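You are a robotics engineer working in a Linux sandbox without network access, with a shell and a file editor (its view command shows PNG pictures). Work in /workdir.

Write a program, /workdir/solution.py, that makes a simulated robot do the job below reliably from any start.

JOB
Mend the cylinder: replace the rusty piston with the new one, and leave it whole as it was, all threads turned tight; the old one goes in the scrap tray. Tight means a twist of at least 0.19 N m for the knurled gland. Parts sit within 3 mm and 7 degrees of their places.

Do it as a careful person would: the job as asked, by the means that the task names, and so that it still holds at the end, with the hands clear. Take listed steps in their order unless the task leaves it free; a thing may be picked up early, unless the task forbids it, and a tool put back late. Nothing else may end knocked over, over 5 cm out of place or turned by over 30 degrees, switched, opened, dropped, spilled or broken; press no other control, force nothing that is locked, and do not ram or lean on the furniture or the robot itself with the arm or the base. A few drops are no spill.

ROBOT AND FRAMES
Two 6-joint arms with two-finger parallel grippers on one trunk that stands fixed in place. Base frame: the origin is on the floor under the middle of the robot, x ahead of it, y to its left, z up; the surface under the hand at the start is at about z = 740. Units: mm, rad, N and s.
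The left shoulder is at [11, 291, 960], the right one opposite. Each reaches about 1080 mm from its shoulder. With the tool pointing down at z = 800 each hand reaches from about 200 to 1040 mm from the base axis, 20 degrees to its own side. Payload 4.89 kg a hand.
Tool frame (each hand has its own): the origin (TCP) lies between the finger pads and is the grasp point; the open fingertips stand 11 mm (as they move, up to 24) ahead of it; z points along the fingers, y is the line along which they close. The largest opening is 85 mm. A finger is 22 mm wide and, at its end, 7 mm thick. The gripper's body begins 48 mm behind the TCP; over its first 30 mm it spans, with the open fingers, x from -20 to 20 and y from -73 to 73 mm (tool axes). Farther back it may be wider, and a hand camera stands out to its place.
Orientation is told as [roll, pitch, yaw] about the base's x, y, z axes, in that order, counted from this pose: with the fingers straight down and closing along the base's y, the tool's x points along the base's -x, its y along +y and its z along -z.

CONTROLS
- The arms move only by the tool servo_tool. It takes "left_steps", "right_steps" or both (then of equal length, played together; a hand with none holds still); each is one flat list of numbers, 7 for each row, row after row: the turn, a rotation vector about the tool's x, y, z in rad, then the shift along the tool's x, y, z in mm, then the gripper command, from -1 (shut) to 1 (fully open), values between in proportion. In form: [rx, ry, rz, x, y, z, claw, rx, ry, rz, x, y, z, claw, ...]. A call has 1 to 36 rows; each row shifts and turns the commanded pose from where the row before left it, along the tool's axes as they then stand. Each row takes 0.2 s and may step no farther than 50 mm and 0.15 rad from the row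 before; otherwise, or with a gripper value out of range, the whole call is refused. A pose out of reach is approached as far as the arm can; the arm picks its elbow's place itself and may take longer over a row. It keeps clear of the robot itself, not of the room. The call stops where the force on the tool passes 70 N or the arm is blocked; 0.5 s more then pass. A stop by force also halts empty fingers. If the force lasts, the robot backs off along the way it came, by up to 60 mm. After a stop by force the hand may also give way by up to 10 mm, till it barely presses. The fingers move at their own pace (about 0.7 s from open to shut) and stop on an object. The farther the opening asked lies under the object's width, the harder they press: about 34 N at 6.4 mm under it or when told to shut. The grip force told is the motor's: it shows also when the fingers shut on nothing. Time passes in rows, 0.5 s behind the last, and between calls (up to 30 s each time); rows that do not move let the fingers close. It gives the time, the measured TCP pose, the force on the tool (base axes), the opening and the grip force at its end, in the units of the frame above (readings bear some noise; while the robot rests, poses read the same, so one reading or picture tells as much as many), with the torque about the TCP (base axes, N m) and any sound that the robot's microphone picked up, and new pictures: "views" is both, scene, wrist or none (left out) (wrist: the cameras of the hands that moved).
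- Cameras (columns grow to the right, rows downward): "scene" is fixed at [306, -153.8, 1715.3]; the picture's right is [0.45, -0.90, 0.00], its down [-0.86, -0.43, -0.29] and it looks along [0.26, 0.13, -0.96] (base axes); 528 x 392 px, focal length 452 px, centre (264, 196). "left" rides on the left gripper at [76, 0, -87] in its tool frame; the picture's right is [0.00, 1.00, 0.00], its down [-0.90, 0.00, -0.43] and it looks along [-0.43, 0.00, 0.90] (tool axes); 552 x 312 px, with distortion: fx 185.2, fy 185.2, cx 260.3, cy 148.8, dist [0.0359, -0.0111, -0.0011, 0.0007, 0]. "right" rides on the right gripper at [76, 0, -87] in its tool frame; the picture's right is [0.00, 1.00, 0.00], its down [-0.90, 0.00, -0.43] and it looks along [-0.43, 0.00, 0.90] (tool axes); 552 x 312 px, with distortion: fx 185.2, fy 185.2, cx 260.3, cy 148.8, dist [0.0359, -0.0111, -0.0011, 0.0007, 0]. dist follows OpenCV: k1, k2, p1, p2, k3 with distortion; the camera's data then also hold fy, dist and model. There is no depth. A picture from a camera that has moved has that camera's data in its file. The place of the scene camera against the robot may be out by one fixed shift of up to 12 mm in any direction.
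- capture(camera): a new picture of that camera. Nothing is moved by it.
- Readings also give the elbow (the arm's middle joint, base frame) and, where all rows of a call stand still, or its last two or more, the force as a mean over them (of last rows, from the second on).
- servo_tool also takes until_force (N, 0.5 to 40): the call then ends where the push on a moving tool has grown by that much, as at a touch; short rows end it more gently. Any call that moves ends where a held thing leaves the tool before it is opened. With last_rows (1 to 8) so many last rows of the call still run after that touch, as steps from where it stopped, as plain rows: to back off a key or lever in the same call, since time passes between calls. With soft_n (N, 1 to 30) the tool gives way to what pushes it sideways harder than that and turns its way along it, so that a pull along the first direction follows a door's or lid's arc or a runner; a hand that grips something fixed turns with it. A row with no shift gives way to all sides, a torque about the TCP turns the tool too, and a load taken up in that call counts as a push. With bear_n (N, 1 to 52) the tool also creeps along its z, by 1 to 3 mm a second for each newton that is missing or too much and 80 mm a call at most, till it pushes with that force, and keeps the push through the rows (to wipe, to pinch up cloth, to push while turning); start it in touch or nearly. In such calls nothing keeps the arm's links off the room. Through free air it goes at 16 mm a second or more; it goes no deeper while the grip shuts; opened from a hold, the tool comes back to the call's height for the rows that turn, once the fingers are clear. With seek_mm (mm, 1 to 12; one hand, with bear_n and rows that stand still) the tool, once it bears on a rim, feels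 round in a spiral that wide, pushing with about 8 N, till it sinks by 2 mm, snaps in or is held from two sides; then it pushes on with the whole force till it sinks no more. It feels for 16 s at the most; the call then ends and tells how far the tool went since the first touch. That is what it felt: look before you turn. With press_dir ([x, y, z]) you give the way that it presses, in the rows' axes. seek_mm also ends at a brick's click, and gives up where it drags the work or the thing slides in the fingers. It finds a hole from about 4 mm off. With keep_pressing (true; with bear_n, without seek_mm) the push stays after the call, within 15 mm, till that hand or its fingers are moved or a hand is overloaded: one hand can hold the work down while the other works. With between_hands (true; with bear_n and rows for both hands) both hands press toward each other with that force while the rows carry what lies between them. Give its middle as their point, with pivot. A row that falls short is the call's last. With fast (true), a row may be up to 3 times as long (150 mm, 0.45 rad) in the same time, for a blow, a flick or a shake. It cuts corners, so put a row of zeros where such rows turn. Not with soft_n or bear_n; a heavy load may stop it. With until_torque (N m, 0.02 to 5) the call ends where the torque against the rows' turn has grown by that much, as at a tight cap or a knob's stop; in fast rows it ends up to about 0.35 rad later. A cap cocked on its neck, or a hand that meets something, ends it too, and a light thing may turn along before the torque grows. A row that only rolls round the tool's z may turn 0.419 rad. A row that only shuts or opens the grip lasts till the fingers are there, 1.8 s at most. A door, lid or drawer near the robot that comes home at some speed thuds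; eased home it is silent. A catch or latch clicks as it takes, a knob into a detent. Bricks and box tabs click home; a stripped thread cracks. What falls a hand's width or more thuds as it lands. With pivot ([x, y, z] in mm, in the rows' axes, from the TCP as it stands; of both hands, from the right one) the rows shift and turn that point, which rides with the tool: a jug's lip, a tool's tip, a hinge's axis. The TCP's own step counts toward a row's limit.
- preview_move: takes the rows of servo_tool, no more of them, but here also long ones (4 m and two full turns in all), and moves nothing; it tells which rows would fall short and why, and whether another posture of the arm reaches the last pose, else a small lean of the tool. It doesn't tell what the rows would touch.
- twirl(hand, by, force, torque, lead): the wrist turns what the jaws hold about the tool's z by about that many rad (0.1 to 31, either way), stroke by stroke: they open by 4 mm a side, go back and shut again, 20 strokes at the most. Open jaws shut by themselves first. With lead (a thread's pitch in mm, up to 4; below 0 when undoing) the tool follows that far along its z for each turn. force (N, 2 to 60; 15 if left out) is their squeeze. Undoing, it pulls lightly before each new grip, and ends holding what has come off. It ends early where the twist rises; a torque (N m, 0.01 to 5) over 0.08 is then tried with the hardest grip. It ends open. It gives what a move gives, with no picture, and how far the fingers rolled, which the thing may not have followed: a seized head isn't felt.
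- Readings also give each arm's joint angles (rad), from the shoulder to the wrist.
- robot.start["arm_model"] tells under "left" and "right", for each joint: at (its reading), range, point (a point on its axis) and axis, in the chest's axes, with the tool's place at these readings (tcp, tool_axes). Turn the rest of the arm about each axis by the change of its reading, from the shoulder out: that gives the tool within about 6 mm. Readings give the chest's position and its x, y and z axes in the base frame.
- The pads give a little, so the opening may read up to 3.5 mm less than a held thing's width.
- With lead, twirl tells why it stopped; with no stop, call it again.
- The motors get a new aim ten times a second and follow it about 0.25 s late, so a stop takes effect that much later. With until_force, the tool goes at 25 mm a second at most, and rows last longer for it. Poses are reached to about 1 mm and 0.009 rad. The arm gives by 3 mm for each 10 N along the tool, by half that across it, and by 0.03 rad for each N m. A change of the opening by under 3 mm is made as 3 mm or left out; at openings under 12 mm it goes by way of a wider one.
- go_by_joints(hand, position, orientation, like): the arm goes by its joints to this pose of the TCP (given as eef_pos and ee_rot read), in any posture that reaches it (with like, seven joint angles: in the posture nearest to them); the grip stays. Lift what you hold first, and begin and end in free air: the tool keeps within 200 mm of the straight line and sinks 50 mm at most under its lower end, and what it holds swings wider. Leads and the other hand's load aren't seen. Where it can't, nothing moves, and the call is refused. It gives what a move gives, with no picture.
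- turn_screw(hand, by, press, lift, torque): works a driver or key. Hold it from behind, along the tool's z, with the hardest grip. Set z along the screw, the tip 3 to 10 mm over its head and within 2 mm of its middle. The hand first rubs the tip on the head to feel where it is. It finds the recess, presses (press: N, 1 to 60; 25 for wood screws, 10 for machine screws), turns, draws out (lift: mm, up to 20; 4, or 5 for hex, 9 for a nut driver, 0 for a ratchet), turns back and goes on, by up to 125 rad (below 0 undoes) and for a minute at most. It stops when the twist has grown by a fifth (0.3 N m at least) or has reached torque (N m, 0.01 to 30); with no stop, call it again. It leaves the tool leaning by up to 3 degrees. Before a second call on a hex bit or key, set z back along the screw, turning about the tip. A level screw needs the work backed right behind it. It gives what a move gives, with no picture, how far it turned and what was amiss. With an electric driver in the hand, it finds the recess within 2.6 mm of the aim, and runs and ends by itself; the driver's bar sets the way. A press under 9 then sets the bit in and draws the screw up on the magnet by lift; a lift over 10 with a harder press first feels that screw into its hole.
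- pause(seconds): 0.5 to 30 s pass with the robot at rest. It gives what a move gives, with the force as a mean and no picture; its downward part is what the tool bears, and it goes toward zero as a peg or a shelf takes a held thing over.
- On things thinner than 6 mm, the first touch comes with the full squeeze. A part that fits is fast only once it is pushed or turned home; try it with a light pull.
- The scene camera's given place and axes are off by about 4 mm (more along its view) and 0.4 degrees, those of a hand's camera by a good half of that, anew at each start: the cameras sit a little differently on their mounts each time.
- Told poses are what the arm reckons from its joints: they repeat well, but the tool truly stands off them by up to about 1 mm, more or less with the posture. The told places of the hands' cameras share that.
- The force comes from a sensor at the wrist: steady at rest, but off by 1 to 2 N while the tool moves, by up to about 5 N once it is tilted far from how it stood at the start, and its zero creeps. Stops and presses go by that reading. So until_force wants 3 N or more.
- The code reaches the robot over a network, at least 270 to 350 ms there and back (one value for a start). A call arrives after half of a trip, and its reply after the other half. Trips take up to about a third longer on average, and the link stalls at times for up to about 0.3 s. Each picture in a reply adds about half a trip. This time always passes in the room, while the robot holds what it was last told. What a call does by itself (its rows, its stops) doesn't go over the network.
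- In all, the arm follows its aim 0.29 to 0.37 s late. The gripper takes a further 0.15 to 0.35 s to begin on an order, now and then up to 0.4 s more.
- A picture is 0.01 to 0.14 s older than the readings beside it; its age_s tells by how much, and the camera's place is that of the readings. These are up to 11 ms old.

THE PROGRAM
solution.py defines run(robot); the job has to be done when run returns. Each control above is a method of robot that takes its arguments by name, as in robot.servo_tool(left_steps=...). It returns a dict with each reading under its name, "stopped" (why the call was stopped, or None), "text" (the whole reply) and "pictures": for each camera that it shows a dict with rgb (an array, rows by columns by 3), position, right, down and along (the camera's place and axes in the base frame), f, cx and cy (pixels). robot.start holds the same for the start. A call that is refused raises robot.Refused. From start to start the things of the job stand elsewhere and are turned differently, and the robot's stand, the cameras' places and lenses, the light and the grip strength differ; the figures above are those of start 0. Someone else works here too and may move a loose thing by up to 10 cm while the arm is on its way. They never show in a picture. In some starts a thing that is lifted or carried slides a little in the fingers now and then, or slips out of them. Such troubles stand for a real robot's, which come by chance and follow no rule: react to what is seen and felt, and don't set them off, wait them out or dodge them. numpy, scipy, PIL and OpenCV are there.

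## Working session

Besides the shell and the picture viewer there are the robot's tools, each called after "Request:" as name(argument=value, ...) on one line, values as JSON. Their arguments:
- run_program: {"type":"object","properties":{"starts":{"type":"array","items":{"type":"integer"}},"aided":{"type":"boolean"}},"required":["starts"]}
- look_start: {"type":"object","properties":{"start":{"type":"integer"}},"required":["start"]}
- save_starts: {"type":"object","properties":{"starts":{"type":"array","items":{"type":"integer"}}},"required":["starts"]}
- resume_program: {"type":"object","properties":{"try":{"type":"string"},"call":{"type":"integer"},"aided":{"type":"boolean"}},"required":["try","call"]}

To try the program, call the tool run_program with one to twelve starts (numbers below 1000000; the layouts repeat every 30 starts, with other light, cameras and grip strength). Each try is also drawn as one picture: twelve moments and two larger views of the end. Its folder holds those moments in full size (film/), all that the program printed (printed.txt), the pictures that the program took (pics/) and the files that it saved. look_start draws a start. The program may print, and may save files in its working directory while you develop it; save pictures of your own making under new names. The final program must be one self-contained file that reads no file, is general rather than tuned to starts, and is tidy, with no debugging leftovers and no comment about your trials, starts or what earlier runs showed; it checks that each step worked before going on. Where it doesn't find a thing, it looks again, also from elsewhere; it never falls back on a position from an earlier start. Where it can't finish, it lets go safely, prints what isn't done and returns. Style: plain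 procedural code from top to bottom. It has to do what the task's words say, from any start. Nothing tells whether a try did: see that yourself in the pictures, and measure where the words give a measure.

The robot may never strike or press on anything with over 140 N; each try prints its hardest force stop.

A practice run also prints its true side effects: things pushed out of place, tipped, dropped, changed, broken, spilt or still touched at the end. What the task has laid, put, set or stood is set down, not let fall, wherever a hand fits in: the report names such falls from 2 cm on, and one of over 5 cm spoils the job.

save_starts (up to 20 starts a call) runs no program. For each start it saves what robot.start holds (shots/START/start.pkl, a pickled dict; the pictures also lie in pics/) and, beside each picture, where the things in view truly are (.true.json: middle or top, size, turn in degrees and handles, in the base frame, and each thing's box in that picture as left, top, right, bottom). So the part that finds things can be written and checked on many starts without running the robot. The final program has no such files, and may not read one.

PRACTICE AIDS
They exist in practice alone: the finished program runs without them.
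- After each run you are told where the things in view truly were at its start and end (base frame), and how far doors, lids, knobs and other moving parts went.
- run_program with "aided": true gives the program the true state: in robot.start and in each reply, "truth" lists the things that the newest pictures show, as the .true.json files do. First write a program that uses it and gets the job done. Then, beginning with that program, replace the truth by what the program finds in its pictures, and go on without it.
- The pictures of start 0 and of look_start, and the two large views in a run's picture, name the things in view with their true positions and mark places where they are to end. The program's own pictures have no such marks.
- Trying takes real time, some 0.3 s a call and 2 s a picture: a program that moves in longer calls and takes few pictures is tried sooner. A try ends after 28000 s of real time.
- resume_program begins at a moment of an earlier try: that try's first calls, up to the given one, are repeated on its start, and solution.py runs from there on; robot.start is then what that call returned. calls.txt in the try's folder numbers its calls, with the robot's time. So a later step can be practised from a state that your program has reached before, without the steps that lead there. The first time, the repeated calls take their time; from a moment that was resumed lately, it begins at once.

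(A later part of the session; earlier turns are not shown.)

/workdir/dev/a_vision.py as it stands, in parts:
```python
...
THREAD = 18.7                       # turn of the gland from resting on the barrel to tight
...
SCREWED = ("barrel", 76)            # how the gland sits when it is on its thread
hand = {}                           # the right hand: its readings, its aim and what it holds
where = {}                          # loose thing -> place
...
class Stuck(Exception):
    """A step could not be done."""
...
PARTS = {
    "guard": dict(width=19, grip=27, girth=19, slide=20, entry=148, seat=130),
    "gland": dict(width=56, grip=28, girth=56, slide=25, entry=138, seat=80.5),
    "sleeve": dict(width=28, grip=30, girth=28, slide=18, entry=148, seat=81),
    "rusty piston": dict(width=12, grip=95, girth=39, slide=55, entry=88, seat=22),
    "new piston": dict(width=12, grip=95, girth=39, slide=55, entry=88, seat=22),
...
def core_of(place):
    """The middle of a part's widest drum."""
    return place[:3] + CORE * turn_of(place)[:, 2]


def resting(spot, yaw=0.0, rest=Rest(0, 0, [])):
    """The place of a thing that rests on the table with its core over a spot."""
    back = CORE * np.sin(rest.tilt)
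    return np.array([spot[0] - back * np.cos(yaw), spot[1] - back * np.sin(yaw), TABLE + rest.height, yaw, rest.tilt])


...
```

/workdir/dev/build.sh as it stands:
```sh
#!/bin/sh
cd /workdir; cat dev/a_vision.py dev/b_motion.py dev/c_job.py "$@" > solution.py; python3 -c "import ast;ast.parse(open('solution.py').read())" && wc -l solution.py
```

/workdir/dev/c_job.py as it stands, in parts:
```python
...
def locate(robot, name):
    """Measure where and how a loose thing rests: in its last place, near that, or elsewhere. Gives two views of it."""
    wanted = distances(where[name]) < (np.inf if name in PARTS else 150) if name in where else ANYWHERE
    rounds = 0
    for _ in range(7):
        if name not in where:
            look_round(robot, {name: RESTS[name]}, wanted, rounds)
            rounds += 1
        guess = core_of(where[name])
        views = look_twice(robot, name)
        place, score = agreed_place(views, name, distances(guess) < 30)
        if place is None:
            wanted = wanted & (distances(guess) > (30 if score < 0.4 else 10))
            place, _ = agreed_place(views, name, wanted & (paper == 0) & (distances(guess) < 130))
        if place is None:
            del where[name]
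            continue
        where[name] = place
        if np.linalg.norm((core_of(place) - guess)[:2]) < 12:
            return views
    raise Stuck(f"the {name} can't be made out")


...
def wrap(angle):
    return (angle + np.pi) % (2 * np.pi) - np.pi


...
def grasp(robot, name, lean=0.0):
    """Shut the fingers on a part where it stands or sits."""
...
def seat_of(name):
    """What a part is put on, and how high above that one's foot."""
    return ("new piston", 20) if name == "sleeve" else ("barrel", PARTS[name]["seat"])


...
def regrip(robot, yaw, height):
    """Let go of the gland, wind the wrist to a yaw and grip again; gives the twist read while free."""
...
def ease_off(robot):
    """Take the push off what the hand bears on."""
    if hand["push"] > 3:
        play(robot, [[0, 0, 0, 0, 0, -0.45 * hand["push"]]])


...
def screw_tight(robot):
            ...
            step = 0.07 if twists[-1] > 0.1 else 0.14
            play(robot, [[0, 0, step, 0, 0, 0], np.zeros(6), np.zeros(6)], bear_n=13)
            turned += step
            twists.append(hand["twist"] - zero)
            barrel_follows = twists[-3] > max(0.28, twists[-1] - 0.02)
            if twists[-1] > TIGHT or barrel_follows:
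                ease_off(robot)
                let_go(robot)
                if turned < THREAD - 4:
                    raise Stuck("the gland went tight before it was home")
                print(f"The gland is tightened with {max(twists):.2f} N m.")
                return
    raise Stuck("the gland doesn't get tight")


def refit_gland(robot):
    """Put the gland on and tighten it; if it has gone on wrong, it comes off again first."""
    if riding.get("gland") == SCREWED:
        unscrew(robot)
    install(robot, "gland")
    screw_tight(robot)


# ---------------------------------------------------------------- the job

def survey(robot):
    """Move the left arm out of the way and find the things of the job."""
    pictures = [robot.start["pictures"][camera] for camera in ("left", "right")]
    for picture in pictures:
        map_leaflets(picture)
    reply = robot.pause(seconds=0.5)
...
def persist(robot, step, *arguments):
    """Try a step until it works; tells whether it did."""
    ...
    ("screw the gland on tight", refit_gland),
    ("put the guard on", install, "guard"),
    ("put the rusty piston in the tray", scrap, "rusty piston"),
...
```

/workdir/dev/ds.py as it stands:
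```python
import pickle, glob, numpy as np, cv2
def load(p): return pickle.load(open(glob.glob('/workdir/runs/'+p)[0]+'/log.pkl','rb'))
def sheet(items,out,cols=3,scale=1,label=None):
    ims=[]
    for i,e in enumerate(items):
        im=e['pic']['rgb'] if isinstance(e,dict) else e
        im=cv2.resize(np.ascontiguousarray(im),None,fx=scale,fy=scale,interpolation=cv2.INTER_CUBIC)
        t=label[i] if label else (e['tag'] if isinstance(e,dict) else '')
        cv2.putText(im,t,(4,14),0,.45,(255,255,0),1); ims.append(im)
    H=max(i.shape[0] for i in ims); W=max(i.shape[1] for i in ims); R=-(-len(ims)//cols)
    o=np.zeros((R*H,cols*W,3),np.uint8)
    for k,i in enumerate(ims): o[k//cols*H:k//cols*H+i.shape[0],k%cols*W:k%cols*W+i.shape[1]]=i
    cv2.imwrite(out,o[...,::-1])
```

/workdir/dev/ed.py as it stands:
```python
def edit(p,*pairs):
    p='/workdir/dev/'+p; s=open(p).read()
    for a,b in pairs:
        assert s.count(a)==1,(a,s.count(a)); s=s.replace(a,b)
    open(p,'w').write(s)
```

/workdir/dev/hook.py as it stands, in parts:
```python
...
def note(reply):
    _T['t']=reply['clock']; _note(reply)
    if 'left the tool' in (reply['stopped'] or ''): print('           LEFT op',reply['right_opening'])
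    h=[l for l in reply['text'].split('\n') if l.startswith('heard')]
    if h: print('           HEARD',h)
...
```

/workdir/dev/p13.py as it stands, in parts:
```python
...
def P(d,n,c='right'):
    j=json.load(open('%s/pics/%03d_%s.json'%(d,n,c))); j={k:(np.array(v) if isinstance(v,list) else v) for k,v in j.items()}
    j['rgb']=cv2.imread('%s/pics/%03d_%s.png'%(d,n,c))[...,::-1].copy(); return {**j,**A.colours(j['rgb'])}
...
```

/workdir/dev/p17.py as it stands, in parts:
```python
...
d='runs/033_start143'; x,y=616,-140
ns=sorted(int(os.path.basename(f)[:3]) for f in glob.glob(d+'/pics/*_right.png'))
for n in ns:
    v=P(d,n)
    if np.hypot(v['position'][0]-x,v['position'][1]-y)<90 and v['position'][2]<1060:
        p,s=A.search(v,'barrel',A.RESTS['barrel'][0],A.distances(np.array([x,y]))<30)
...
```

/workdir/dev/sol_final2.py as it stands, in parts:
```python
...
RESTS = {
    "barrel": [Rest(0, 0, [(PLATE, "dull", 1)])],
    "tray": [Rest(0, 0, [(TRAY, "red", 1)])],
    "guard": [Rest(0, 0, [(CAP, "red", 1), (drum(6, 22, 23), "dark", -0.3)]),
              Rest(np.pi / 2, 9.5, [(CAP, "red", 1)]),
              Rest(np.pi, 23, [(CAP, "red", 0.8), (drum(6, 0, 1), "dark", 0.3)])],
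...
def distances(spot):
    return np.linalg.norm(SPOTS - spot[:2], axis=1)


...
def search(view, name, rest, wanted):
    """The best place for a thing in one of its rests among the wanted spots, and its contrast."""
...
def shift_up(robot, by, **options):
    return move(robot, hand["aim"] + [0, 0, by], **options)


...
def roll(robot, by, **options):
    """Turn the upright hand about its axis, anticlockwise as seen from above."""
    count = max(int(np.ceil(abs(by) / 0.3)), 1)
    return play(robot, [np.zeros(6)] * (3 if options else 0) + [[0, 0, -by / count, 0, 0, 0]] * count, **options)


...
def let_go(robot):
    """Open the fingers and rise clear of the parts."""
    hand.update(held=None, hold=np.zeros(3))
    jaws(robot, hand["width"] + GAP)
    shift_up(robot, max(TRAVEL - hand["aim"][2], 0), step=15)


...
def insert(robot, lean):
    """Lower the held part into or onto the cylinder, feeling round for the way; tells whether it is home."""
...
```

```bash
cd /workdir && cat > solution.py <<'E'
def run(robot):
    s=robot.start
    print({k:s[k] for k in ('right_eef_pos','right_ee_rot','right_wrist_force','right_torque','right_opening','stopped')})
E
head -5 runs/034_start143/printed.txt
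```

```text
start [ 615.8 -141.3  849.4] 2.649005000040834 2.2 0.02
 6 p [ 615.9 -141.6  848.6] yaw -1.85 push 7.5 tw 0.06 op 55.2 barrel [ 616. -141.  784.] y-81 t0.0  gland [ 616. -141.  835.] y155 t0.0
 None p [ 615.9 -141.7  848.5] yaw -1.85 push -2.8 tw 0.00 op 55.2 barrel [ 616. -141.  784.] y-81 t0.0  gland [ 616. -141.  835.] y155 t0.0
 None p [ 616.1 -142.5  847.8] yaw 2.65 push -0.4 tw 0.00 op 56.0 barrel [ 615. -141.  784.] y-81 t0.0  gland [ 615. -141.  835.] y155 t0.0
 6 p [ 617.1 -141.7  846.8] yaw -1.85 push 4.0 tw 0.06 op 56.0 barrel [ 617. -143.  784.] y-84 t0.0  gland [ 617. -143.  834.] y-103 t0.0
```

Request:
resume_program(try="033_start143", call=181)

```text
start 143: the program ran to its end; ended at 455 s after 0 calls; force stops 0; side effects: cyl gland is still touched; picture: runs/035_start143/film.png
truly, at the start (base frame, mm): cylinder barrel middle [616.0, -137.0, 784.0], turned -81.0 degrees; new piston middle [361.0, -178.0, 803.0], turned 135.0 degrees; thread guard middle [616.0, -137.0, 881.0], turned -81.0 degrees; knurled gland middle [616.0, -137.0, 832.0], turned -81.0 degrees; rusty piston middle [616.0, -137.0, 825.0], turned -81.0 degrees; scrap tray top [494.0, 63.0, 744.0], turned 87.0 degrees; scrap tray middle [494.0, 63.0, 755.0], turned -93.0 degrees; thick lobed hub middle [531.0, -545.0, 756.0], turned -90.0 degrees; thin lobed hub middle [661.0, -544.0, 756.0], turned -55.0 degrees; leaflet middle [819.0, -240.0, 873.0], turned -78.0 degrees
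truly, at the end (base frame, mm): cylinder barrel middle [616.0, -141.0, 784.0], turned -81.0 degrees; new piston middle [616.0, -142.0, 825.0], turned 135.0 degrees; thread guard middle [501.0, -165.0, 751.0], turned -81.0 degrees; knurled gland middle [616.0, -141.0, 835.0], turned 155.0 degrees; rusty piston middle [500.0, -74.0, 803.0], turned -79.0 degrees; scrap tray top [494.0, 63.0, 744.0], turned 87.0 degrees; leaflet middle [819.0, -240.0, 873.0], turned -78.0 degrees; scrap tray middle [494.0, 63.0, 755.0], turned -93.0 degrees; brown box inner wall middle [375.0, 548.0, 741.0], turned to 0.0 degrees (shut 90.0, open 0.0); brown box right front ear middle [480.0, 601.0, 741.0], turned to -0.0 degrees (shut 90.0, open 0.0); brown box wall top middle [375.0, 575.0, 741.0], turned to -0.0 degrees (shut 90.0, open 0.0); brown box front wall middle [375.0, 603.0, 741.0], turned to -0.0 degrees (shut 90.0, open 0.0); collar middle [564.0, 615.0, 748.0], turned -90.0 degrees; thin lobed hub middle [661.0, -544.0, 756.0], turned -55.0 degrees; thick lobed hub middle [531.0, -545.0, 756.0], turned -90.0 degrees; brown box right side middle [480.0, 713.0, 741.0], turned to 0.0 degrees (shut 90.0, open 0.0)
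truly, parts that move: brown box inner wall turns from 90 (shut) to 0 (open) degrees: 0 at the start, 0 to 0 on the way, 0 at the end; brown box right front ear turns from 90 (shut) to 0 (open) degrees: -0 at the start, -0 to -0 on the way, -0 at the end; brown box wall top turns from 90 (shut) to 0 (open) degrees: -0 at the start, -0 to -0 on the way, -0 at the end; brown box front wall turns from 90 (shut) to 0 (open) degrees: -0 at the start, -0 to -0 on the way, -0 at the end; brown box right side turns from 90 (shut) to 0 (open) degrees: 0 at the start, 0 to 0 on the way, 0 at the end
{'right_eef_pos': [615.8, -141.7, 848.5], 'right_ee_rot': [-0.003, 0.002, -1.851], 'right_wrist_force': [-0.7, 0.2, 7.5], 'right_torque': [0.06, 0.24, 0.06], 'right_opening': 55.2, 'stopped': None}
```

Request:
resume_program(try="033_start143", call=204)

```text
start 143: the program ran to its end; ended at 514 s after 0 calls; force stops 0; side effects: cyl gland is still touched; picture: runs/036_start143/film.png
truly, at the start (base frame, mm): cylinder barrel middle [616.0, -137.0, 784.0], turned -81.0 degrees; new piston middle [361.0, -178.0, 803.0], turned 135.0 degrees; thread guard middle [616.0, -137.0, 881.0], turned -81.0 degrees; knurled gland middle [616.0, -137.0, 832.0], turned -81.0 degrees; rusty piston middle [616.0, -137.0, 825.0], turned -81.0 degrees; scrap tray top [494.0, 63.0, 744.0], turned 87.0 degrees; scrap tray middle [494.0, 63.0, 755.0], turned -93.0 degrees; thick lobed hub middle [531.0, -545.0, 756.0], turned -90.0 degrees; thin lobed hub middle [661.0, -544.0, 756.0], turned -55.0 degrees; leaflet middle [819.0, -240.0, 873.0], turned -78.0 degrees
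truly, at the end (base frame, mm): cylinder barrel middle [617.0, -143.0, 784.0], turned -109.0 degrees; new piston middle [617.0, -144.0, 825.0], turned 107.0 degrees; thread guard middle [501.0, -165.0, 751.0], turned -81.0 degrees; knurled gland middle [617.0, -143.0, 832.0], turned 102.0 degrees; rusty piston middle [500.0, -74.0, 803.0], turned -79.0 degrees; scrap tray top [494.0, 63.0, 744.0], turned 87.0 degrees; leaflet middle [819.0, -240.0, 873.0], turned -78.0 degrees; scrap tray middle [494.0, 63.0, 755.0], turned -93.0 degrees; brown box inner wall middle [375.0, 548.0, 741.0], turned to 0.0 degrees (shut 90.0, open 0.0); brown box right front ear middle [480.0, 601.0, 741.0], turned to -0.0 degrees (shut 90.0, open 0.0); brown box wall top middle [375.0, 575.0, 741.0], turned to -0.0 degrees (shut 90.0, open 0.0); brown box front wall middle [375.0, 603.0, 741.0], turned to -0.0 degrees (shut 90.0, open 0.0); collar middle [564.0, 615.0, 748.0], turned -90.0 degrees; thin lobed hub middle [661.0, -544.0, 756.0], turned -55.0 degrees; thick lobed hub middle [531.0, -545.0, 756.0], turned -90.0 degrees; brown box right side middle [480.0, 713.0, 741.0], turned to 0.0 degrees (shut 90.0, open 0.0)
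truly, parts that move: brown box inner wall turns from 90 (shut) to 0 (open) degrees: 0 at the start, 0 to 0 on the way, 0 at the end; brown box right front ear turns from 90 (shut) to 0 (open) degrees: -0 at the start, -0 to -0 on the way, -0 at the end; brown box wall top turns from 90 (shut) to 0 (open) degrees: -0 at the start, -0 to -0 on the way, -0 at the end; brown box front wall turns from 90 (shut) to 0 (open) degrees: -0 at the start, -0 to -0 on the way, -0 at the end; brown box right side turns from 90 (shut) to 0 (open) degrees: 0 at the start, 0 to 0 on the way, 0 at the end
{'right_eef_pos': [615.0, -142.6, 846.9], 'right_ee_rot': [0.002, 0.0, 2.644], 'right_wrist_force': [-2.0, -3.2, 3.1], 'right_torque': [0.03, -0.02, -0.04], 'right_opening': 55.2, 'stopped': None}
```

Request:
resume_program(try="033_start143", call=187)

```text
start 143: the program ran to its end; ended at 472 s after 0 calls; force stops 0; side effects: cyl gland is still touched; picture: runs/037_start143/film.png
truly, at the start (base frame, mm): cylinder barrel middle [616.0, -137.0, 784.0], turned -81.0 degrees; new piston middle [361.0, -178.0, 803.0], turned 135.0 degrees; thread guard middle [616.0, -137.0, 881.0], turned -81.0 degrees; knurled gland middle [616.0, -137.0, 832.0], turned -81.0 degrees; rusty piston middle [616.0, -137.0, 825.0], turned -81.0 degrees; scrap tray top [494.0, 63.0, 744.0], turned 87.0 degrees; scrap tray middle [494.0, 63.0, 755.0], turned -93.0 degrees; thick lobed hub middle [531.0, -545.0, 756.0], turned -90.0 degrees; thin lobed hub middle [661.0, -544.0, 756.0], turned -55.0 degrees; leaflet middle [819.0, -240.0, 873.0], turned -78.0 degrees
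truly, at the end (base frame, mm): cylinder barrel middle [616.0, -147.0, 784.0], turned -94.0 degrees; new piston middle [616.0, -147.0, 825.0], turned 121.0 degrees; thread guard middle [501.0, -165.0, 751.0], turned -81.0 degrees; knurled gland middle [616.0, -147.0, 834.0], turned -102.0 degrees; rusty piston middle [500.0, -74.0, 803.0], turned -79.0 degrees; scrap tray top [494.0, 63.0, 744.0], turned 87.0 degrees; leaflet middle [819.0, -240.0, 873.0], turned -78.0 degrees; scrap tray middle [494.0, 63.0, 755.0], turned -93.0 degrees; brown box inner wall middle [375.0, 548.0, 741.0], turned to 0.0 degrees (shut 90.0, open 0.0); brown box right front ear middle [480.0, 601.0, 741.0], turned to -0.0 degrees (shut 90.0, open 0.0); brown box wall top middle [375.0, 575.0, 741.0], turned to -0.0 degrees (shut 90.0, open 0.0); brown box front wall middle [375.0, 603.0, 741.0], turned to -0.0 degrees (shut 90.0, open 0.0); collar middle [564.0, 615.0, 748.0], turned -90.0 degrees; thin lobed hub middle [661.0, -544.0, 756.0], turned -55.0 degrees; thick lobed hub middle [531.0, -545.0, 756.0], turned -90.0 degrees; brown box right side middle [480.0, 713.0, 741.0], turned to 0.0 degrees (shut 90.0, open 0.0)
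truly, parts that move: brown box inner wall turns from 90 (shut) to 0 (open) degrees: 0 at the start, 0 to 0 on the way, 0 at the end; brown box right front ear turns from 90 (shut) to 0 (open) degrees: -0 at the start, -0 to -0 on the way, -0 at the end; brown box wall top turns from 90 (shut) to 0 (open) degrees: -0 at the start, -0 to -0 on the way, -0 at the end; brown box front wall turns from 90 (shut) to 0 (open) degrees: -0 at the start, -0 to -0 on the way, -0 at the end; brown box right side turns from 90 (shut) to 0 (open) degrees: 0 at the start, 0 to 0 on the way, 0 at the end
{'right_eef_pos': [617.3, -142.6, 846.7], 'right_ee_rot': [0.004, -0.003, -1.859], 'right_wrist_force': [3.3, -0.6, 6.5], 'right_torque': [-0.1, 0.02, 0.08], 'right_opening': 55.5, 'stopped': None}
```

Request:
resume_program(try="033_start143", call=193)

```text
start 143: the program ran to its end; ended at 488 s after 0 calls; force stops 0; side effects: cyl gland is still touched; picture: runs/038_start143/film.png
truly, at the start (base frame, mm): cylinder barrel middle [616.0, -137.0, 784.0], turned -81.0 degrees; new piston middle [361.0, -178.0, 803.0], turned 135.0 degrees; thread guard middle [616.0, -137.0, 881.0], turned -81.0 degrees; knurled gland middle [616.0, -137.0, 832.0], turned -81.0 degrees; rusty piston middle [616.0, -137.0, 825.0], turned -81.0 degrees; scrap tray top [494.0, 63.0, 744.0], turned 87.0 degrees; scrap tray middle [494.0, 63.0, 755.0], turned -93.0 degrees; thick lobed hub middle [531.0, -545.0, 756.0], turned -90.0 degrees; thin lobed hub middle [661.0, -544.0, 756.0], turned -55.0 degrees; leaflet middle [819.0, -240.0, 873.0], turned -78.0 degrees
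truly, at the end (base frame, mm): cylinder barrel middle [615.0, -138.0, 784.0], turned -103.0 degrees; new piston middle [615.0, -139.0, 825.0], turned 113.0 degrees; thread guard middle [501.0, -165.0, 751.0], turned -81.0 degrees; knurled gland middle [615.0, -138.0, 833.0], turned 0.0 degrees; rusty piston middle [500.0, -74.0, 803.0], turned -79.0 degrees; scrap tray top [494.0, 63.0, 744.0], turned 87.0 degrees; leaflet middle [819.0, -240.0, 873.0], turned -78.0 degrees; scrap tray middle [494.0, 63.0, 755.0], turned -93.0 degrees; brown box inner wall middle [375.0, 548.0, 741.0], turned to 0.0 degrees (shut 90.0, open 0.0); brown box right front ear middle [480.0, 601.0, 741.0], turned to -0.0 degrees (shut 90.0, open 0.0); brown box wall top middle [375.0, 575.0, 741.0], turned to -0.0 degrees (shut 90.0, open 0.0); brown box front wall middle [375.0, 603.0, 741.0], turned to -0.0 degrees (shut 90.0, open 0.0); collar middle [564.0, 615.0, 748.0], turned -90.0 degrees; thin lobed hub middle [661.0, -544.0, 756.0], turned -55.0 degrees; thick lobed hub middle [531.0, -545.0, 756.0], turned -90.0 degrees; brown box right side middle [480.0, 713.0, 741.0], turned to 0.0 degrees (shut 90.0, open 0.0)
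truly, parts that move: brown box inner wall turns from 90 (shut) to 0 (open) degrees: 0 at the start, 0 to 0 on the way, 0 at the end; brown box right front ear turns from 90 (shut) to 0 (open) degrees: -0 at the start, -0 to -0 on the way, -0 at the end; brown box wall top turns from 90 (shut) to 0 (open) degrees: -0 at the start, -0 to -0 on the way, -0 at the end; brown box front wall turns from 90 (shut) to 0 (open) degrees: -0 at the start, -0 to -0 on the way, -0 at the end; brown box right side turns from 90 (shut) to 0 (open) degrees: 0 at the start, 0 to 0 on the way, 0 at the end
{'right_eef_pos': [614.4, -142.0, 845.2], 'right_ee_rot': [0.0, -0.002, -1.854], 'right_wrist_force': [-3.8, 1.0, 5.5], 'right_torque': [-0.04, 0.01, 0.05], 'right_opening': 55.5, 'stopped': None}
```

Request:
resume_program(try="033_start143", call=186)

```text
start 143: the program ran to its end; ended at 467 s after 0 calls; force stops 0; side effects: cyl gland is still touched; picture: runs/039_start143/film.png
truly, at the start (base frame, mm): cylinder barrel middle [616.0, -137.0, 784.0], turned -81.0 degrees; new piston middle [361.0, -178.0, 803.0], turned 135.0 degrees; thread guard middle [616.0, -137.0, 881.0], turned -81.0 degrees; knurled gland middle [616.0, -137.0, 832.0], turned -81.0 degrees; rusty piston middle [616.0, -137.0, 825.0], turned -81.0 degrees; scrap tray top [494.0, 63.0, 744.0], turned 87.0 degrees; scrap tray middle [494.0, 63.0, 755.0], turned -93.0 degrees; thick lobed hub middle [531.0, -545.0, 756.0], turned -90.0 degrees; thin lobed hub middle [661.0, -544.0, 756.0], turned -55.0 degrees; leaflet middle [819.0, -240.0, 873.0], turned -78.0 degrees
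truly, at the end (base frame, mm): cylinder barrel middle [611.0, -139.0, 784.0], turned -80.0 degrees; new piston middle [611.0, -139.0, 825.0], turned 136.0 degrees; thread guard middle [501.0, -165.0, 751.0], turned -81.0 degrees; knurled gland middle [611.0, -139.0, 835.0], turned 156.0 degrees; rusty piston middle [500.0, -74.0, 803.0], turned -79.0 degrees; scrap tray top [494.0, 63.0, 744.0], turned 87.0 degrees; leaflet middle [819.0, -240.0, 873.0], turned -78.0 degrees; scrap tray middle [494.0, 63.0, 755.0], turned -93.0 degrees; brown box inner wall middle [375.0, 548.0, 741.0], turned to 0.0 degrees (shut 90.0, open 0.0); brown box right front ear middle [480.0, 601.0, 741.0], turned to -0.0 degrees (shut 90.0, open 0.0); brown box wall top middle [375.0, 575.0, 741.0], turned to -0.0 degrees (shut 90.0, open 0.0); brown box front wall middle [375.0, 603.0, 741.0], turned to -0.0 degrees (shut 90.0, open 0.0); collar middle [564.0, 615.0, 748.0], turned -90.0 degrees; thin lobed hub middle [661.0, -544.0, 756.0], turned -55.0 degrees; thick lobed hub middle [531.0, -545.0, 756.0], turned -90.0 degrees; brown box right side middle [480.0, 713.0, 741.0], turned to 0.0 degrees (shut 90.0, open 0.0)
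truly, parts that move: brown box inner wall turns from 90 (shut) to 0 (open) degrees: 0 at the start, 0 to 0 on the way, 0 at the end; brown box right front ear turns from 90 (shut) to 0 (open) degrees: -0 at the start, -0 to -0 on the way, -0 at the end; brown box wall top turns from 90 (shut) to 0 (open) degrees: -0 at the start, -0 to -0 on the way, -0 at the end; brown box front wall turns from 90 (shut) to 0 (open) degrees: -0 at the start, -0 to -0 on the way, -0 at the end; brown box right side turns from 90 (shut) to 0 (open) degrees: 0 at the start, 0 to 0 on the way, 0 at the end
{'right_eef_pos': [615.7, -141.6, 847.5], 'right_ee_rot': [-0.002, 0.005, 2.642], 'right_wrist_force': [-0.3, 0.4, 0.1], 'right_torque': [-0.03, -0.04, 0.01], 'right_opening': 55.5, 'stopped': None}
```

```bash
cd /workdir && cat > dev/p18.py <<'E'
import sys,json,glob,os; sys.path.insert(0,'dev')
from p13 import *
# barrel yaw change between first and last close look, for all unaided runs
for d in sorted(glob.glob('runs/027_*')+glob.glob('runs/03[0-3]_*')):
    ns=sorted(int(os.path.basename(f)[:3]) for f in glob.glob(d+'/pics/*_right.png'))
    js={n:json.load(open('%s/pics/%03d_right.json'%(d,n))) for n in ns}
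    low=[n for n in ns if js[n]['position'][2]<1040 and n>0]
    a,b=low[:2]; c=(np.array(js[a]['position'])+js[b]['position'])[:2]/2
    pairs=[(m,n) for m,n in zip(low,low[1:]) if np.linalg.norm((np.array(js[m]['position'])+js[n]['position'])[:2]/2-c)<14]
    out=[]
    for m,n in (pairs[0],pairs[-1]):
        ys=[A.search(P(d,k),'barrel',A.RESTS['barrel'][0],A.distances(c)<30)[0] for k in (m,n)]
        out.append(np.mean([np.degrees(y[3]) for y in ys]) if abs(ys[0][3]-ys[1][3])<1 else np.degrees(ys[0][3]))
    print(d[5:].replace('_start',':'),'%+.0f'%((out[1]-out[0]+90)%180-90),end=' | ',flush=True)
E
python dev/p18.py
```

```text
027:100 -2 | 027:101 -3 | 027:102 +1 | 027:103 +2 | 027:104 +1 | 027:105 -0 | 030:106 -4 | 030:107 -4 | 030:108 -2 | 030:109 -1 | 030:110 -1 | 030:111 +0 | 030:112 -1 | 030:113 -1 | 030:114 -7 | 030:115 +3 | 030:116 +1 | 030:117 -4 | 031:118 -2 | 031:119 -0 | 031:120 -2 | 031:121 -2 | 031:122 +0 | 031:123 -1 | 031:124 +0 | 031:125 -0 | 031:126 -0 | 031:127 -4 | 031:128 -0 | 031:129 +0 | 032:130 +1 | 032:131 -0 | 032:132 +0 | 032:133 +0 | 032:134 +1 | 032:135 -1 | 032:136 -0 | 032:137 +1 | 032:138 +4 | 032:139 -0 | 032:140 -2 | 032:158 -2 | 033:128 -0 | 033:141 -2 | 033:142 -3 | 033:143 -30 | 033:144 -2 | 033:145 -0 | 033:146 -0 | 033:147 +1 | 033:148 -0 | 033:149 -2 | 033:150 +1 | 033:151 -0 | 
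```

```bash
cd /workdir && mkdir -p dev/old4 && cp dev/a_vision.py dev/b_motion.py dev/c_job.py dev/old4/ && cat dev/ed.py; grep -n "def screw_tight" -A45 dev/c_job.py | head -5; grep -n "^where = \|^riding = \|where\[name\] = place$" dev/*.py | grep "a_vision\|b_motion\|c_job"
```

```text
def edit(p,*pairs):
    p='/workdir/dev/'+p; s=open(p).read()
    for a,b in pairs:
        assert s.count(a)==1,(a,s.count(a)); s=s.replace(a,b)
    open(p,'w').write(s)
370:def screw_tight(robot):
371-    """Run the gland down in long strokes, then tighten it in small steps."""
372-    grasp(robot, "gland")
373-    riding["gland"] = SCREWED
374-    turned = 0.0
dev/a_vision.py:39:where = {}                          # loose thing -> place
dev/a_vision.py:40:riding = {}                         # part -> (what it sits on, height above that one's foot)
dev/c_job.py:71:        where[name] = place
```

```bash
cd /workdir && cat > /tmp/e.py <<'E'
import sys; sys.path.insert(0,'/workdir/dev')
from ed import edit
edit('a_vision.py',
('''riding = {}                         # part''','''first_seen = {}                     # loose thing -> place at which it was first measured
riding = {}                         # part'''))
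edit('c_job.py',
('''        if np.linalg.norm((core_of(place) - guess)[:2]) < 12:
            return views''','''        if np.linalg.norm((core_of(place) - guess)[:2]) < 12:
            first_seen.setdefault(name, place)
            return views'''),
('''def screw_tight(robot):
    """Run the gland down in long strokes, then tighten it in small steps."""
    grasp(robot, "gland")
    riding["gland"] = SCREWED
    turned = 0.0
    for stroke in range(4):
        regrip(robot, hand["middle"] + 2.4, PARTS["gland"]["seat"] - 1.1 * stroke)
        start = hand["yaw"]
        stopped = roll(robot, -(THREAD - 0.7) / 4, bear_n=6, until_torque=0.13)
        turned += start - hand["yaw"]
        if stopped:
            break
    for stroke in range(8):
        zero = regrip(robot, hand["middle"] + 2.4, 79)
        twists = [0, 0]
''','''def tighten(robot):
    """Turn the gland on in small steps until it is tight, and let go; gives how far it was turned."""
    turned = 0.0
    for _ in range(8):
        zero = regrip(robot, hand["middle"] + 2.4, 79)
        play(robot, [np.zeros(6)] * 3, bear_n=13)
        twists = [0, 0]
'''),
('''                if turned < THREAD - 4:
                    raise Stuck("the gland went tight before it was home")
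                print(f"The gland is tightened with {max(twists):.2f} N m.")
                return
    raise Stuck("the gland doesn't get tight")
''','''                print(f"The gland is tightened with {max(twists):.2f} N m.")
                return turned
    raise Stuck("the gland doesn't get tight")


def screw_on(robot):
    """Run the gland down in long strokes, then tighten it."""
    grasp(robot, "gland")
    riding["gland"] = SCREWED
    turned = 0.0
    for stroke in range(4):
        regrip(robot, hand["middle"] + 2.4, PARTS["gland"]["seat"] - 1.1 * stroke)
        start = hand["yaw"]
        stopped = roll(robot, -(THREAD - 0.7) / 4, bear_n=6, until_torque=0.13)
        turned += start - hand["yaw"]
        if stopped:
            break
    if turned + tighten(robot) < THREAD - 4:
        raise Stuck("the gland went tight before it was home")
'''),
('''    screw_tight(robot)
''','''    screw_on(robot)


def turn_back(robot):
    """If the barrel has come round with the gland, turn the cylinder back to how it stood."""
    for tries_left in (2, 1, 0):
        locate(robot, "barrel")
        astray = wrap(2 * (where["barrel"][3] - first_seen["barrel"][3])) / 2
        if abs(astray) < 0.25:
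            return
        if tries_left:
            grasp(robot, "gland")
            shift_up(robot, 4)          # with most of its weight off the table it turns easily
            roll(robot, -astray)
            shift_up(robot, -4)
            tighten(robot)
    print(f"The cylinder is left turned by {np.degrees(astray):.0f} degrees.")
'''),
('''    ("put the guard on", install, "guard"),''','''    ("leave the cylinder turned as it stood", turn_back),
    ("put the guard on", install, "guard"),'''))
E
python /tmp/e.py && sed -i 's/screw_tight/screw_on tighten turn_back/' dev/hook.py && cat > dev/x8.py <<'E'

# ---- dev: continue 033_start143 after the tightening; then measure the breakaway twist
np.set_printoptions(suppress=True, precision=1, linewidth=200)
_play=play
def play(robot,rows,**o):
    r=_play(robot,rows,**o)
    if hand['jaws']==0: print((r or '')[:14],o.get('bear_n'),'p',hand['point'],'yaw %.2f push %.1f tw %.2f op %.1f'%(hand['yaw'],hand['push'],hand['twist'],hand['opening']))
    return r
def run(robot):
    hand.update(held=None, hold=np.zeros(3), jaws=80, wanted_lean=0.0, width=56)
    where['barrel']=resting([616.0,-142.1],np.radians(-81)); first_seen['barrel']=where['barrel']
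    where.update({'guard':resting([501,-165]),'rusty piston':resting([500,-74]),'tray':resting([494,63],1.5)})
    riding.update({'gland':SCREWED,'new piston':seat_of('new piston'),'sleeve':seat_of('sleeve')})
    note(robot.start)
    print(persist(robot,turn_back), np.degrees(where['barrel'][3]))
    grasp(robot,'gland'); z=regrip(robot,0.0,79); print('zero',z)
    play(robot,[np.zeros(6)]*4,bear_n=20)
    for i in range(5): play(robot,[[0,0,-0.025,0,0,0],np.zeros(6),np.zeros(6)],bear_n=20)
    ease_off(robot); let_go(robot)
E
dev/build.sh dev/x8.py
```

```text
1028 solution.py
```

Request:
resume_program(try="033_start143", call=219)

```text
start 143: the program ran to its end; ended at 644 s after 49 calls; force stops 0; side effects: none; picture: runs/040_start143/film.png
truly, at the start (base frame, mm): cylinder barrel middle [616.0, -137.0, 784.0], turned -81.0 degrees; new piston middle [361.0, -178.0, 803.0], turned 135.0 degrees; thread guard middle [616.0, -137.0, 881.0], turned -81.0 degrees; knurled gland middle [616.0, -137.0, 832.0], turned -81.0 degrees; rusty piston middle [616.0, -137.0, 825.0], turned -81.0 degrees; scrap tray top [494.0, 63.0, 744.0], turned 87.0 degrees; scrap tray middle [494.0, 63.0, 755.0], turned -93.0 degrees; thick lobed hub middle [531.0, -545.0, 756.0], turned -90.0 degrees; thin lobed hub middle [661.0, -544.0, 756.0], turned -55.0 degrees; leaflet middle [819.0, -240.0, 873.0], turned -78.0 degrees
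truly, at the end (base frame, mm): cylinder barrel middle [616.0, -146.0, 784.0], turned -84.0 degrees; new piston middle [616.0, -146.0, 825.0], turned 131.0 degrees; thread guard middle [501.0, -165.0, 751.0], turned -81.0 degrees; knurled gland middle [616.0, -146.0, 832.0], turned 52.0 degrees; rusty piston middle [500.0, -74.0, 803.0], turned -79.0 degrees; scrap tray top [494.0, 63.0, 744.0], turned 87.0 degrees; leaflet middle [819.0, -240.0, 873.0], turned -78.0 degrees; scrap tray middle [494.0, 63.0, 755.0], turned -93.0 degrees; brown box inner wall middle [375.0, 548.0, 741.0], turned to 0.0 degrees (shut 90.0, open 0.0); brown box right front ear middle [480.0, 601.0, 741.0], turned to -0.0 degrees (shut 90.0, open 0.0); brown box wall top middle [375.0, 575.0, 741.0], turned to -0.0 degrees (shut 90.0, open 0.0); brown box front wall middle [375.0, 603.0, 741.0], turned to -0.0 degrees (shut 90.0, open 0.0); collar middle [564.0, 615.0, 748.0], turned -90.0 degrees; brown box right side middle [480.0, 713.0, 741.0], turned to 0.0 degrees (shut 90.0, open 0.0); coupling spider middle [564.0, 695.0, 748.0], turned -90.0 degrees; brown box left front ear middle [269.0, 601.0, 741.0], turned to -0.0 degrees (shut 90.0, open 0.0)
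truly, parts that move: brown box inner wall turns from 90 (shut) to 0 (open) degrees: 0 at the start, 0 to 0 on the way, 0 at the end; brown box right front ear turns from 90 (shut) to 0 (open) degrees: -0 at the start, -0 to -0 on the way, -0 at the end; brown box wall top turns from 90 (shut) to 0 (open) degrees: -0 at the start, -0 to -0 on the way, -0 at the end; brown box front wall turns from 90 (shut) to 0 (open) degrees: -0 at the start, -0 to -0 on the way, -0 at the end; brown box right side turns from 90 (shut) to 0 (open) degrees: 0 at the start, 0 to 0 on the way, 0 at the end; brown box left front ear turns from 90 (shut) to 0 (open) degrees: -0 at the start, -0 to -0 on the way, -0 at the end
 None p [ 615.6 -144.   844. ] yaw 0.00 push 0.3 tw 0.02 op 56.0
 None p [ 615.2 -144.2  844.1] yaw 0.00 push -10.4 tw 0.02 op 56.0
 None p [ 615.6 -144.3  848.4] yaw 0.00 push -11.1 tw 0.01 op 56.0
 None p [ 615.9 -144.5  847.9] yaw 0.52 push -10.8 tw 0.02 op 56.0
 None p [ 615.8 -144.4  844.3] yaw 0.52 push -8.4 tw -0.01 op 56.0
 None p [ 615.3 -144.4  847.8] yaw 2.64 push -0.2 tw 0.01 op 55.5
 13 p [ 615.3 -144.3  847.8] yaw 2.64 push 13.4 tw 0.02 op 55.5
 13 p [ 615.9 -144.1  847.7] yaw 2.51 push 13.2 tw 0.43 op 55.5
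 None p [ 615.5 -144.5  847.5] yaw 2.51 push 0.0 tw 0.10 op 55.5
The gland is tightened with 0.40 N m.
True 95.83433314995692
 None p [ 616.2 -145.8  843.8] yaw -0.00 push 0.3 tw 0.00 op 56.0
 None p [ 615.8 -145.7  847.4] yaw 0.00 push 2.9 tw 0.05 op 54.8
zero -0.03
 20 p [ 615.9 -145.7  847.4] yaw 0.00 push 21.0 tw 0.04 op 54.8
 20 p [ 616.1 -145.7  847.5] yaw 0.02 push 20.4 tw -0.25 op 54.5
 20 p [ 616.9 -145.8  847.9] yaw 0.04 push 19.2 tw -0.28 op 54.0
 20 p [ 616.9 -145.8  847.9] yaw 0.07 push 21.9 tw -0.36 op 54.0
 20 p [ 616.9 -145.8  847.9] yaw 0.09 push 21.7 tw -0.35 op 54.0
 20 p [ 616.9 -145.8  847.9] yaw 0.12 push 21.4 tw -0.35 op 54.0
 None p [ 616.4 -145.9  848. ] yaw 0.12 push -0.6 tw -0.04 op 54.0
```

```bash
cd /workdir && cat > /tmp/e.py <<'E'
import sys; sys.path.insert(0,'/workdir/dev')
from ed import edit
edit('c_job.py',
('''            shift_up(robot, 4)          # with most of its weight off the table it turns easily
            roll(robot, -astray)
            shift_up(robot, -4)
''','''            play(robot, [[0, 0, 0, 0, 0, -3]])      # the pull takes most of its weight off the table
            roll(robot, -astray)
            play(robot, [[0, 0, 0, 0, 0, 3]])
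'''))
E
python /tmp/e.py && dev/build.sh dev/x8.py
```

```text
1028 solution.py
```

Request:
resume_program(try="033_start143", call=219)

```text
start 143: the program ran to its end; ended at 640 s after 47 calls; force stops 0; side effects: none; picture: runs/041_start143/film.png
truly, at the start (base frame, mm): cylinder barrel middle [616.0, -137.0, 784.0], turned -81.0 degrees; new piston middle [361.0, -178.0, 803.0], turned 135.0 degrees; thread guard middle [616.0, -137.0, 881.0], turned -81.0 degrees; knurled gland middle [616.0, -137.0, 832.0], turned -81.0 degrees; rusty piston middle [616.0, -137.0, 825.0], turned -81.0 degrees; scrap tray top [494.0, 63.0, 744.0], turned 87.0 degrees; scrap tray middle [494.0, 63.0, 755.0], turned -93.0 degrees; thick lobed hub middle [531.0, -545.0, 756.0], turned -90.0 degrees; thin lobed hub middle [661.0, -544.0, 756.0], turned -55.0 degrees; leaflet middle [819.0, -240.0, 873.0], turned -78.0 degrees
truly, at the end (base frame, mm): cylinder barrel middle [616.0, -145.0, 784.0], turned -85.0 degrees; new piston middle [616.0, -145.0, 825.0], turned 131.0 degrees; thread guard middle [501.0, -165.0, 751.0], turned -81.0 degrees; knurled gland middle [616.0, -145.0, 832.0], turned 52.0 degrees; rusty piston middle [500.0, -74.0, 803.0], turned -79.0 degrees; scrap tray top [494.0, 63.0, 744.0], turned 87.0 degrees; leaflet middle [819.0, -240.0, 873.0], turned -78.0 degrees; scrap tray middle [494.0, 63.0, 755.0], turned -93.0 degrees; brown box inner wall middle [375.0, 548.0, 741.0], turned to 0.0 degrees (shut 90.0, open 0.0); brown box right front ear middle [480.0, 601.0, 741.0], turned to -0.0 degrees (shut 90.0, open 0.0); brown box wall top middle [375.0, 575.0, 741.0], turned to -0.0 degrees (shut 90.0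, open 0.0); brown box front wall middle [375.0, 603.0, 741.0], turned to -0.0 degrees (shut 90.0, open 0.0); collar middle [564.0, 615.0, 748.0], turned -90.0 degrees; brown box right side middle [480.0, 713.0, 741.0], turned to 0.0 degrees (shut 90.0, open 0.0); coupling spider middle [564.0, 695.0, 748.0], turned -90.0 degrees; brown box left front ear middle [269.0, 601.0, 741.0], turned to -0.0 degrees (shut 90.0, open 0.0)
truly, parts that move: brown box inner wall turns from 90 (shut) to 0 (open) degrees: 0 at the start, 0 to 0 on the way, 0 at the end; brown box right front ear turns from 90 (shut) to 0 (open) degrees: -0 at the start, -0 to -0 on the way, -0 at the end; brown box wall top turns from 90 (shut) to 0 (open) degrees: -0 at the start, -0 to -0 on the way, -0 at the end; brown box front wall turns from 90 (shut) to 0 (open) degrees: -0 at the start, -0 to -0 on the way, -0 at the end; brown box right side turns from 90 (shut) to 0 (open) degrees: 0 at the start, 0 to 0 on the way, 0 at the end; brown box left front ear turns from 90 (shut) to 0 (open) degrees: -0 at the start, -0 to -0 on the way, -0 at the end
 None p [ 615.6 -144.2  844.8] yaw 0.00 push 0.2 tw 0.02 op 56.0
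 None p [ 615.6 -144.2  844.9] yaw 0.00 push -5.2 tw 0.03 op 56.0
 None p [ 615.7 -144.4  844.9] yaw 0.51 push -9.6 tw 0.01 op 56.0
 None p [ 615.7 -144.4  844.8] yaw 0.51 push -0.4 tw 0.01 op 56.0
 None p [ 614.6 -144.   847.2] yaw 2.64 push 0.4 tw 0.01 op 55.5
 13 p [ 614.7 -144.   847.2] yaw 2.64 push 13.4 tw 0.01 op 55.5
 13 p [ 615.6 -143.8  847.1] yaw 2.51 push 10.7 tw 0.36 op 55.5
 None p [ 615.8 -143.7  847.1] yaw 2.51 push 2.5 tw 0.22 op 55.5
The gland is tightened with 0.34 N m.
True 96.0174243737961
 None p [ 616.5 -144.5  843.6] yaw 0.00 push 0.5 tw 0.01 op 56.0
 None p [ 616.1 -144.8  847.6] yaw 0.00 push 2.5 tw 0.05 op 54.5
zero 0.02
 20 p [ 616.2 -144.8  847.5] yaw 0.00 push 20.2 tw 0.04 op 54.5
 20 p [ 616.6 -144.7  847.6] yaw 0.02 push 20.4 tw -0.23 op 54.5
 20 p [ 617.  -144.8  847.8] yaw 0.04 push 20.4 tw -0.35 op 54.0
 20 p [ 617.  -144.8  847.8] yaw 0.06 push 20.3 tw -0.35 op 54.0
 20 p [ 617.  -144.7  847.8] yaw 0.09 push 19.6 tw -0.34 op 54.0
 20 p [ 617.1 -144.7  847.8] yaw 0.11 push 20.2 tw -0.34 op 54.0
 None p [ 617.  -144.7  847.9] yaw 0.11 push 0.4 tw -0.20 op 54.0
```

```bash
cd /workdir && dev/build.sh && cp solution.py dev/sol_final3.py && awk '{ if (length($0) > 120) print FILENAME": "FNR": "length($0) }' solution.py; diff dev/sol_final2.py solution.py
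```

```text
1009 solution.py
39a40
> first_seen = {}                     # loose thing -> place at which it was first measured
550a552
>             first_seen.setdefault(name, place)
848,851c850,851
< def screw_tight(robot):
<     """Run the gland down in long strokes, then tighten it in small steps."""
<     grasp(robot, "gland")
<     riding["gland"] = SCREWED
---
> def tighten(robot):
>     """Turn the gland on in small steps until it is tight, and let go; gives how far it was turned."""
853,860c853
<     for stroke in range(4):
<         regrip(robot, hand["middle"] + 2.4, PARTS["gland"]["seat"] - 1.1 * stroke)
<         start = hand["yaw"]
<         stopped = roll(robot, -(THREAD - 0.7) / 4, bear_n=6, until_torque=0.13)
<         turned += start - hand["yaw"]
<         if stopped:
<             break
<     for stroke in range(8):
---
>     for _ in range(8):
861a855
>         play(robot, [np.zeros(6)] * 3, bear_n=13)
872,873d865
<                 if turned < THREAD - 4:
<                     raise Stuck("the gland went tight before it was home")
875c867
<                 return
---
>                 return turned
878a871,886
> def screw_on(robot):
>     """Run the gland down in long strokes, then tighten it."""
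>     grasp(robot, "gland")
>     riding["gland"] = SCREWED
>     turned = 0.0
>     for stroke in range(4):
>         regrip(robot, hand["middle"] + 2.4, PARTS["gland"]["seat"] - 1.1 * stroke)
>         start = hand["yaw"]
>         stopped = roll(robot, -(THREAD - 0.7) / 4, bear_n=6, until_torque=0.13)
>         turned += start - hand["yaw"]
>         if stopped:
>             break
>     if turned + tighten(robot) < THREAD - 4:
>         raise Stuck("the gland went tight before it was home")
> 
> 
884c892,908
<     screw_tight(robot)
---
>     screw_on(robot)
> 
> 
> def turn_back(robot):
>     """If the barrel has come round with the gland, turn the cylinder back to how it stood."""
>     for tries_left in (2, 1, 0):
>         locate(robot, "barrel")
>         astray = wrap(2 * (where["barrel"][3] - first_seen["barrel"][3])) / 2
>         if abs(astray) < 0.25:
>             return
>         if tries_left:
>             grasp(robot, "gland")
>             play(robot, [[0, 0, 0, 0, 0, -3]])      # the pull takes most of its weight off the table
>             roll(robot, -astray)
>             play(robot, [[0, 0, 0, 0, 0, 3]])
>             tighten(robot)
>     print(f"The cylinder is left turned by {np.degrees(astray):.0f} degrees.")
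968a993
>     ("leave the cylinder turned as it stood", turn_back),
```

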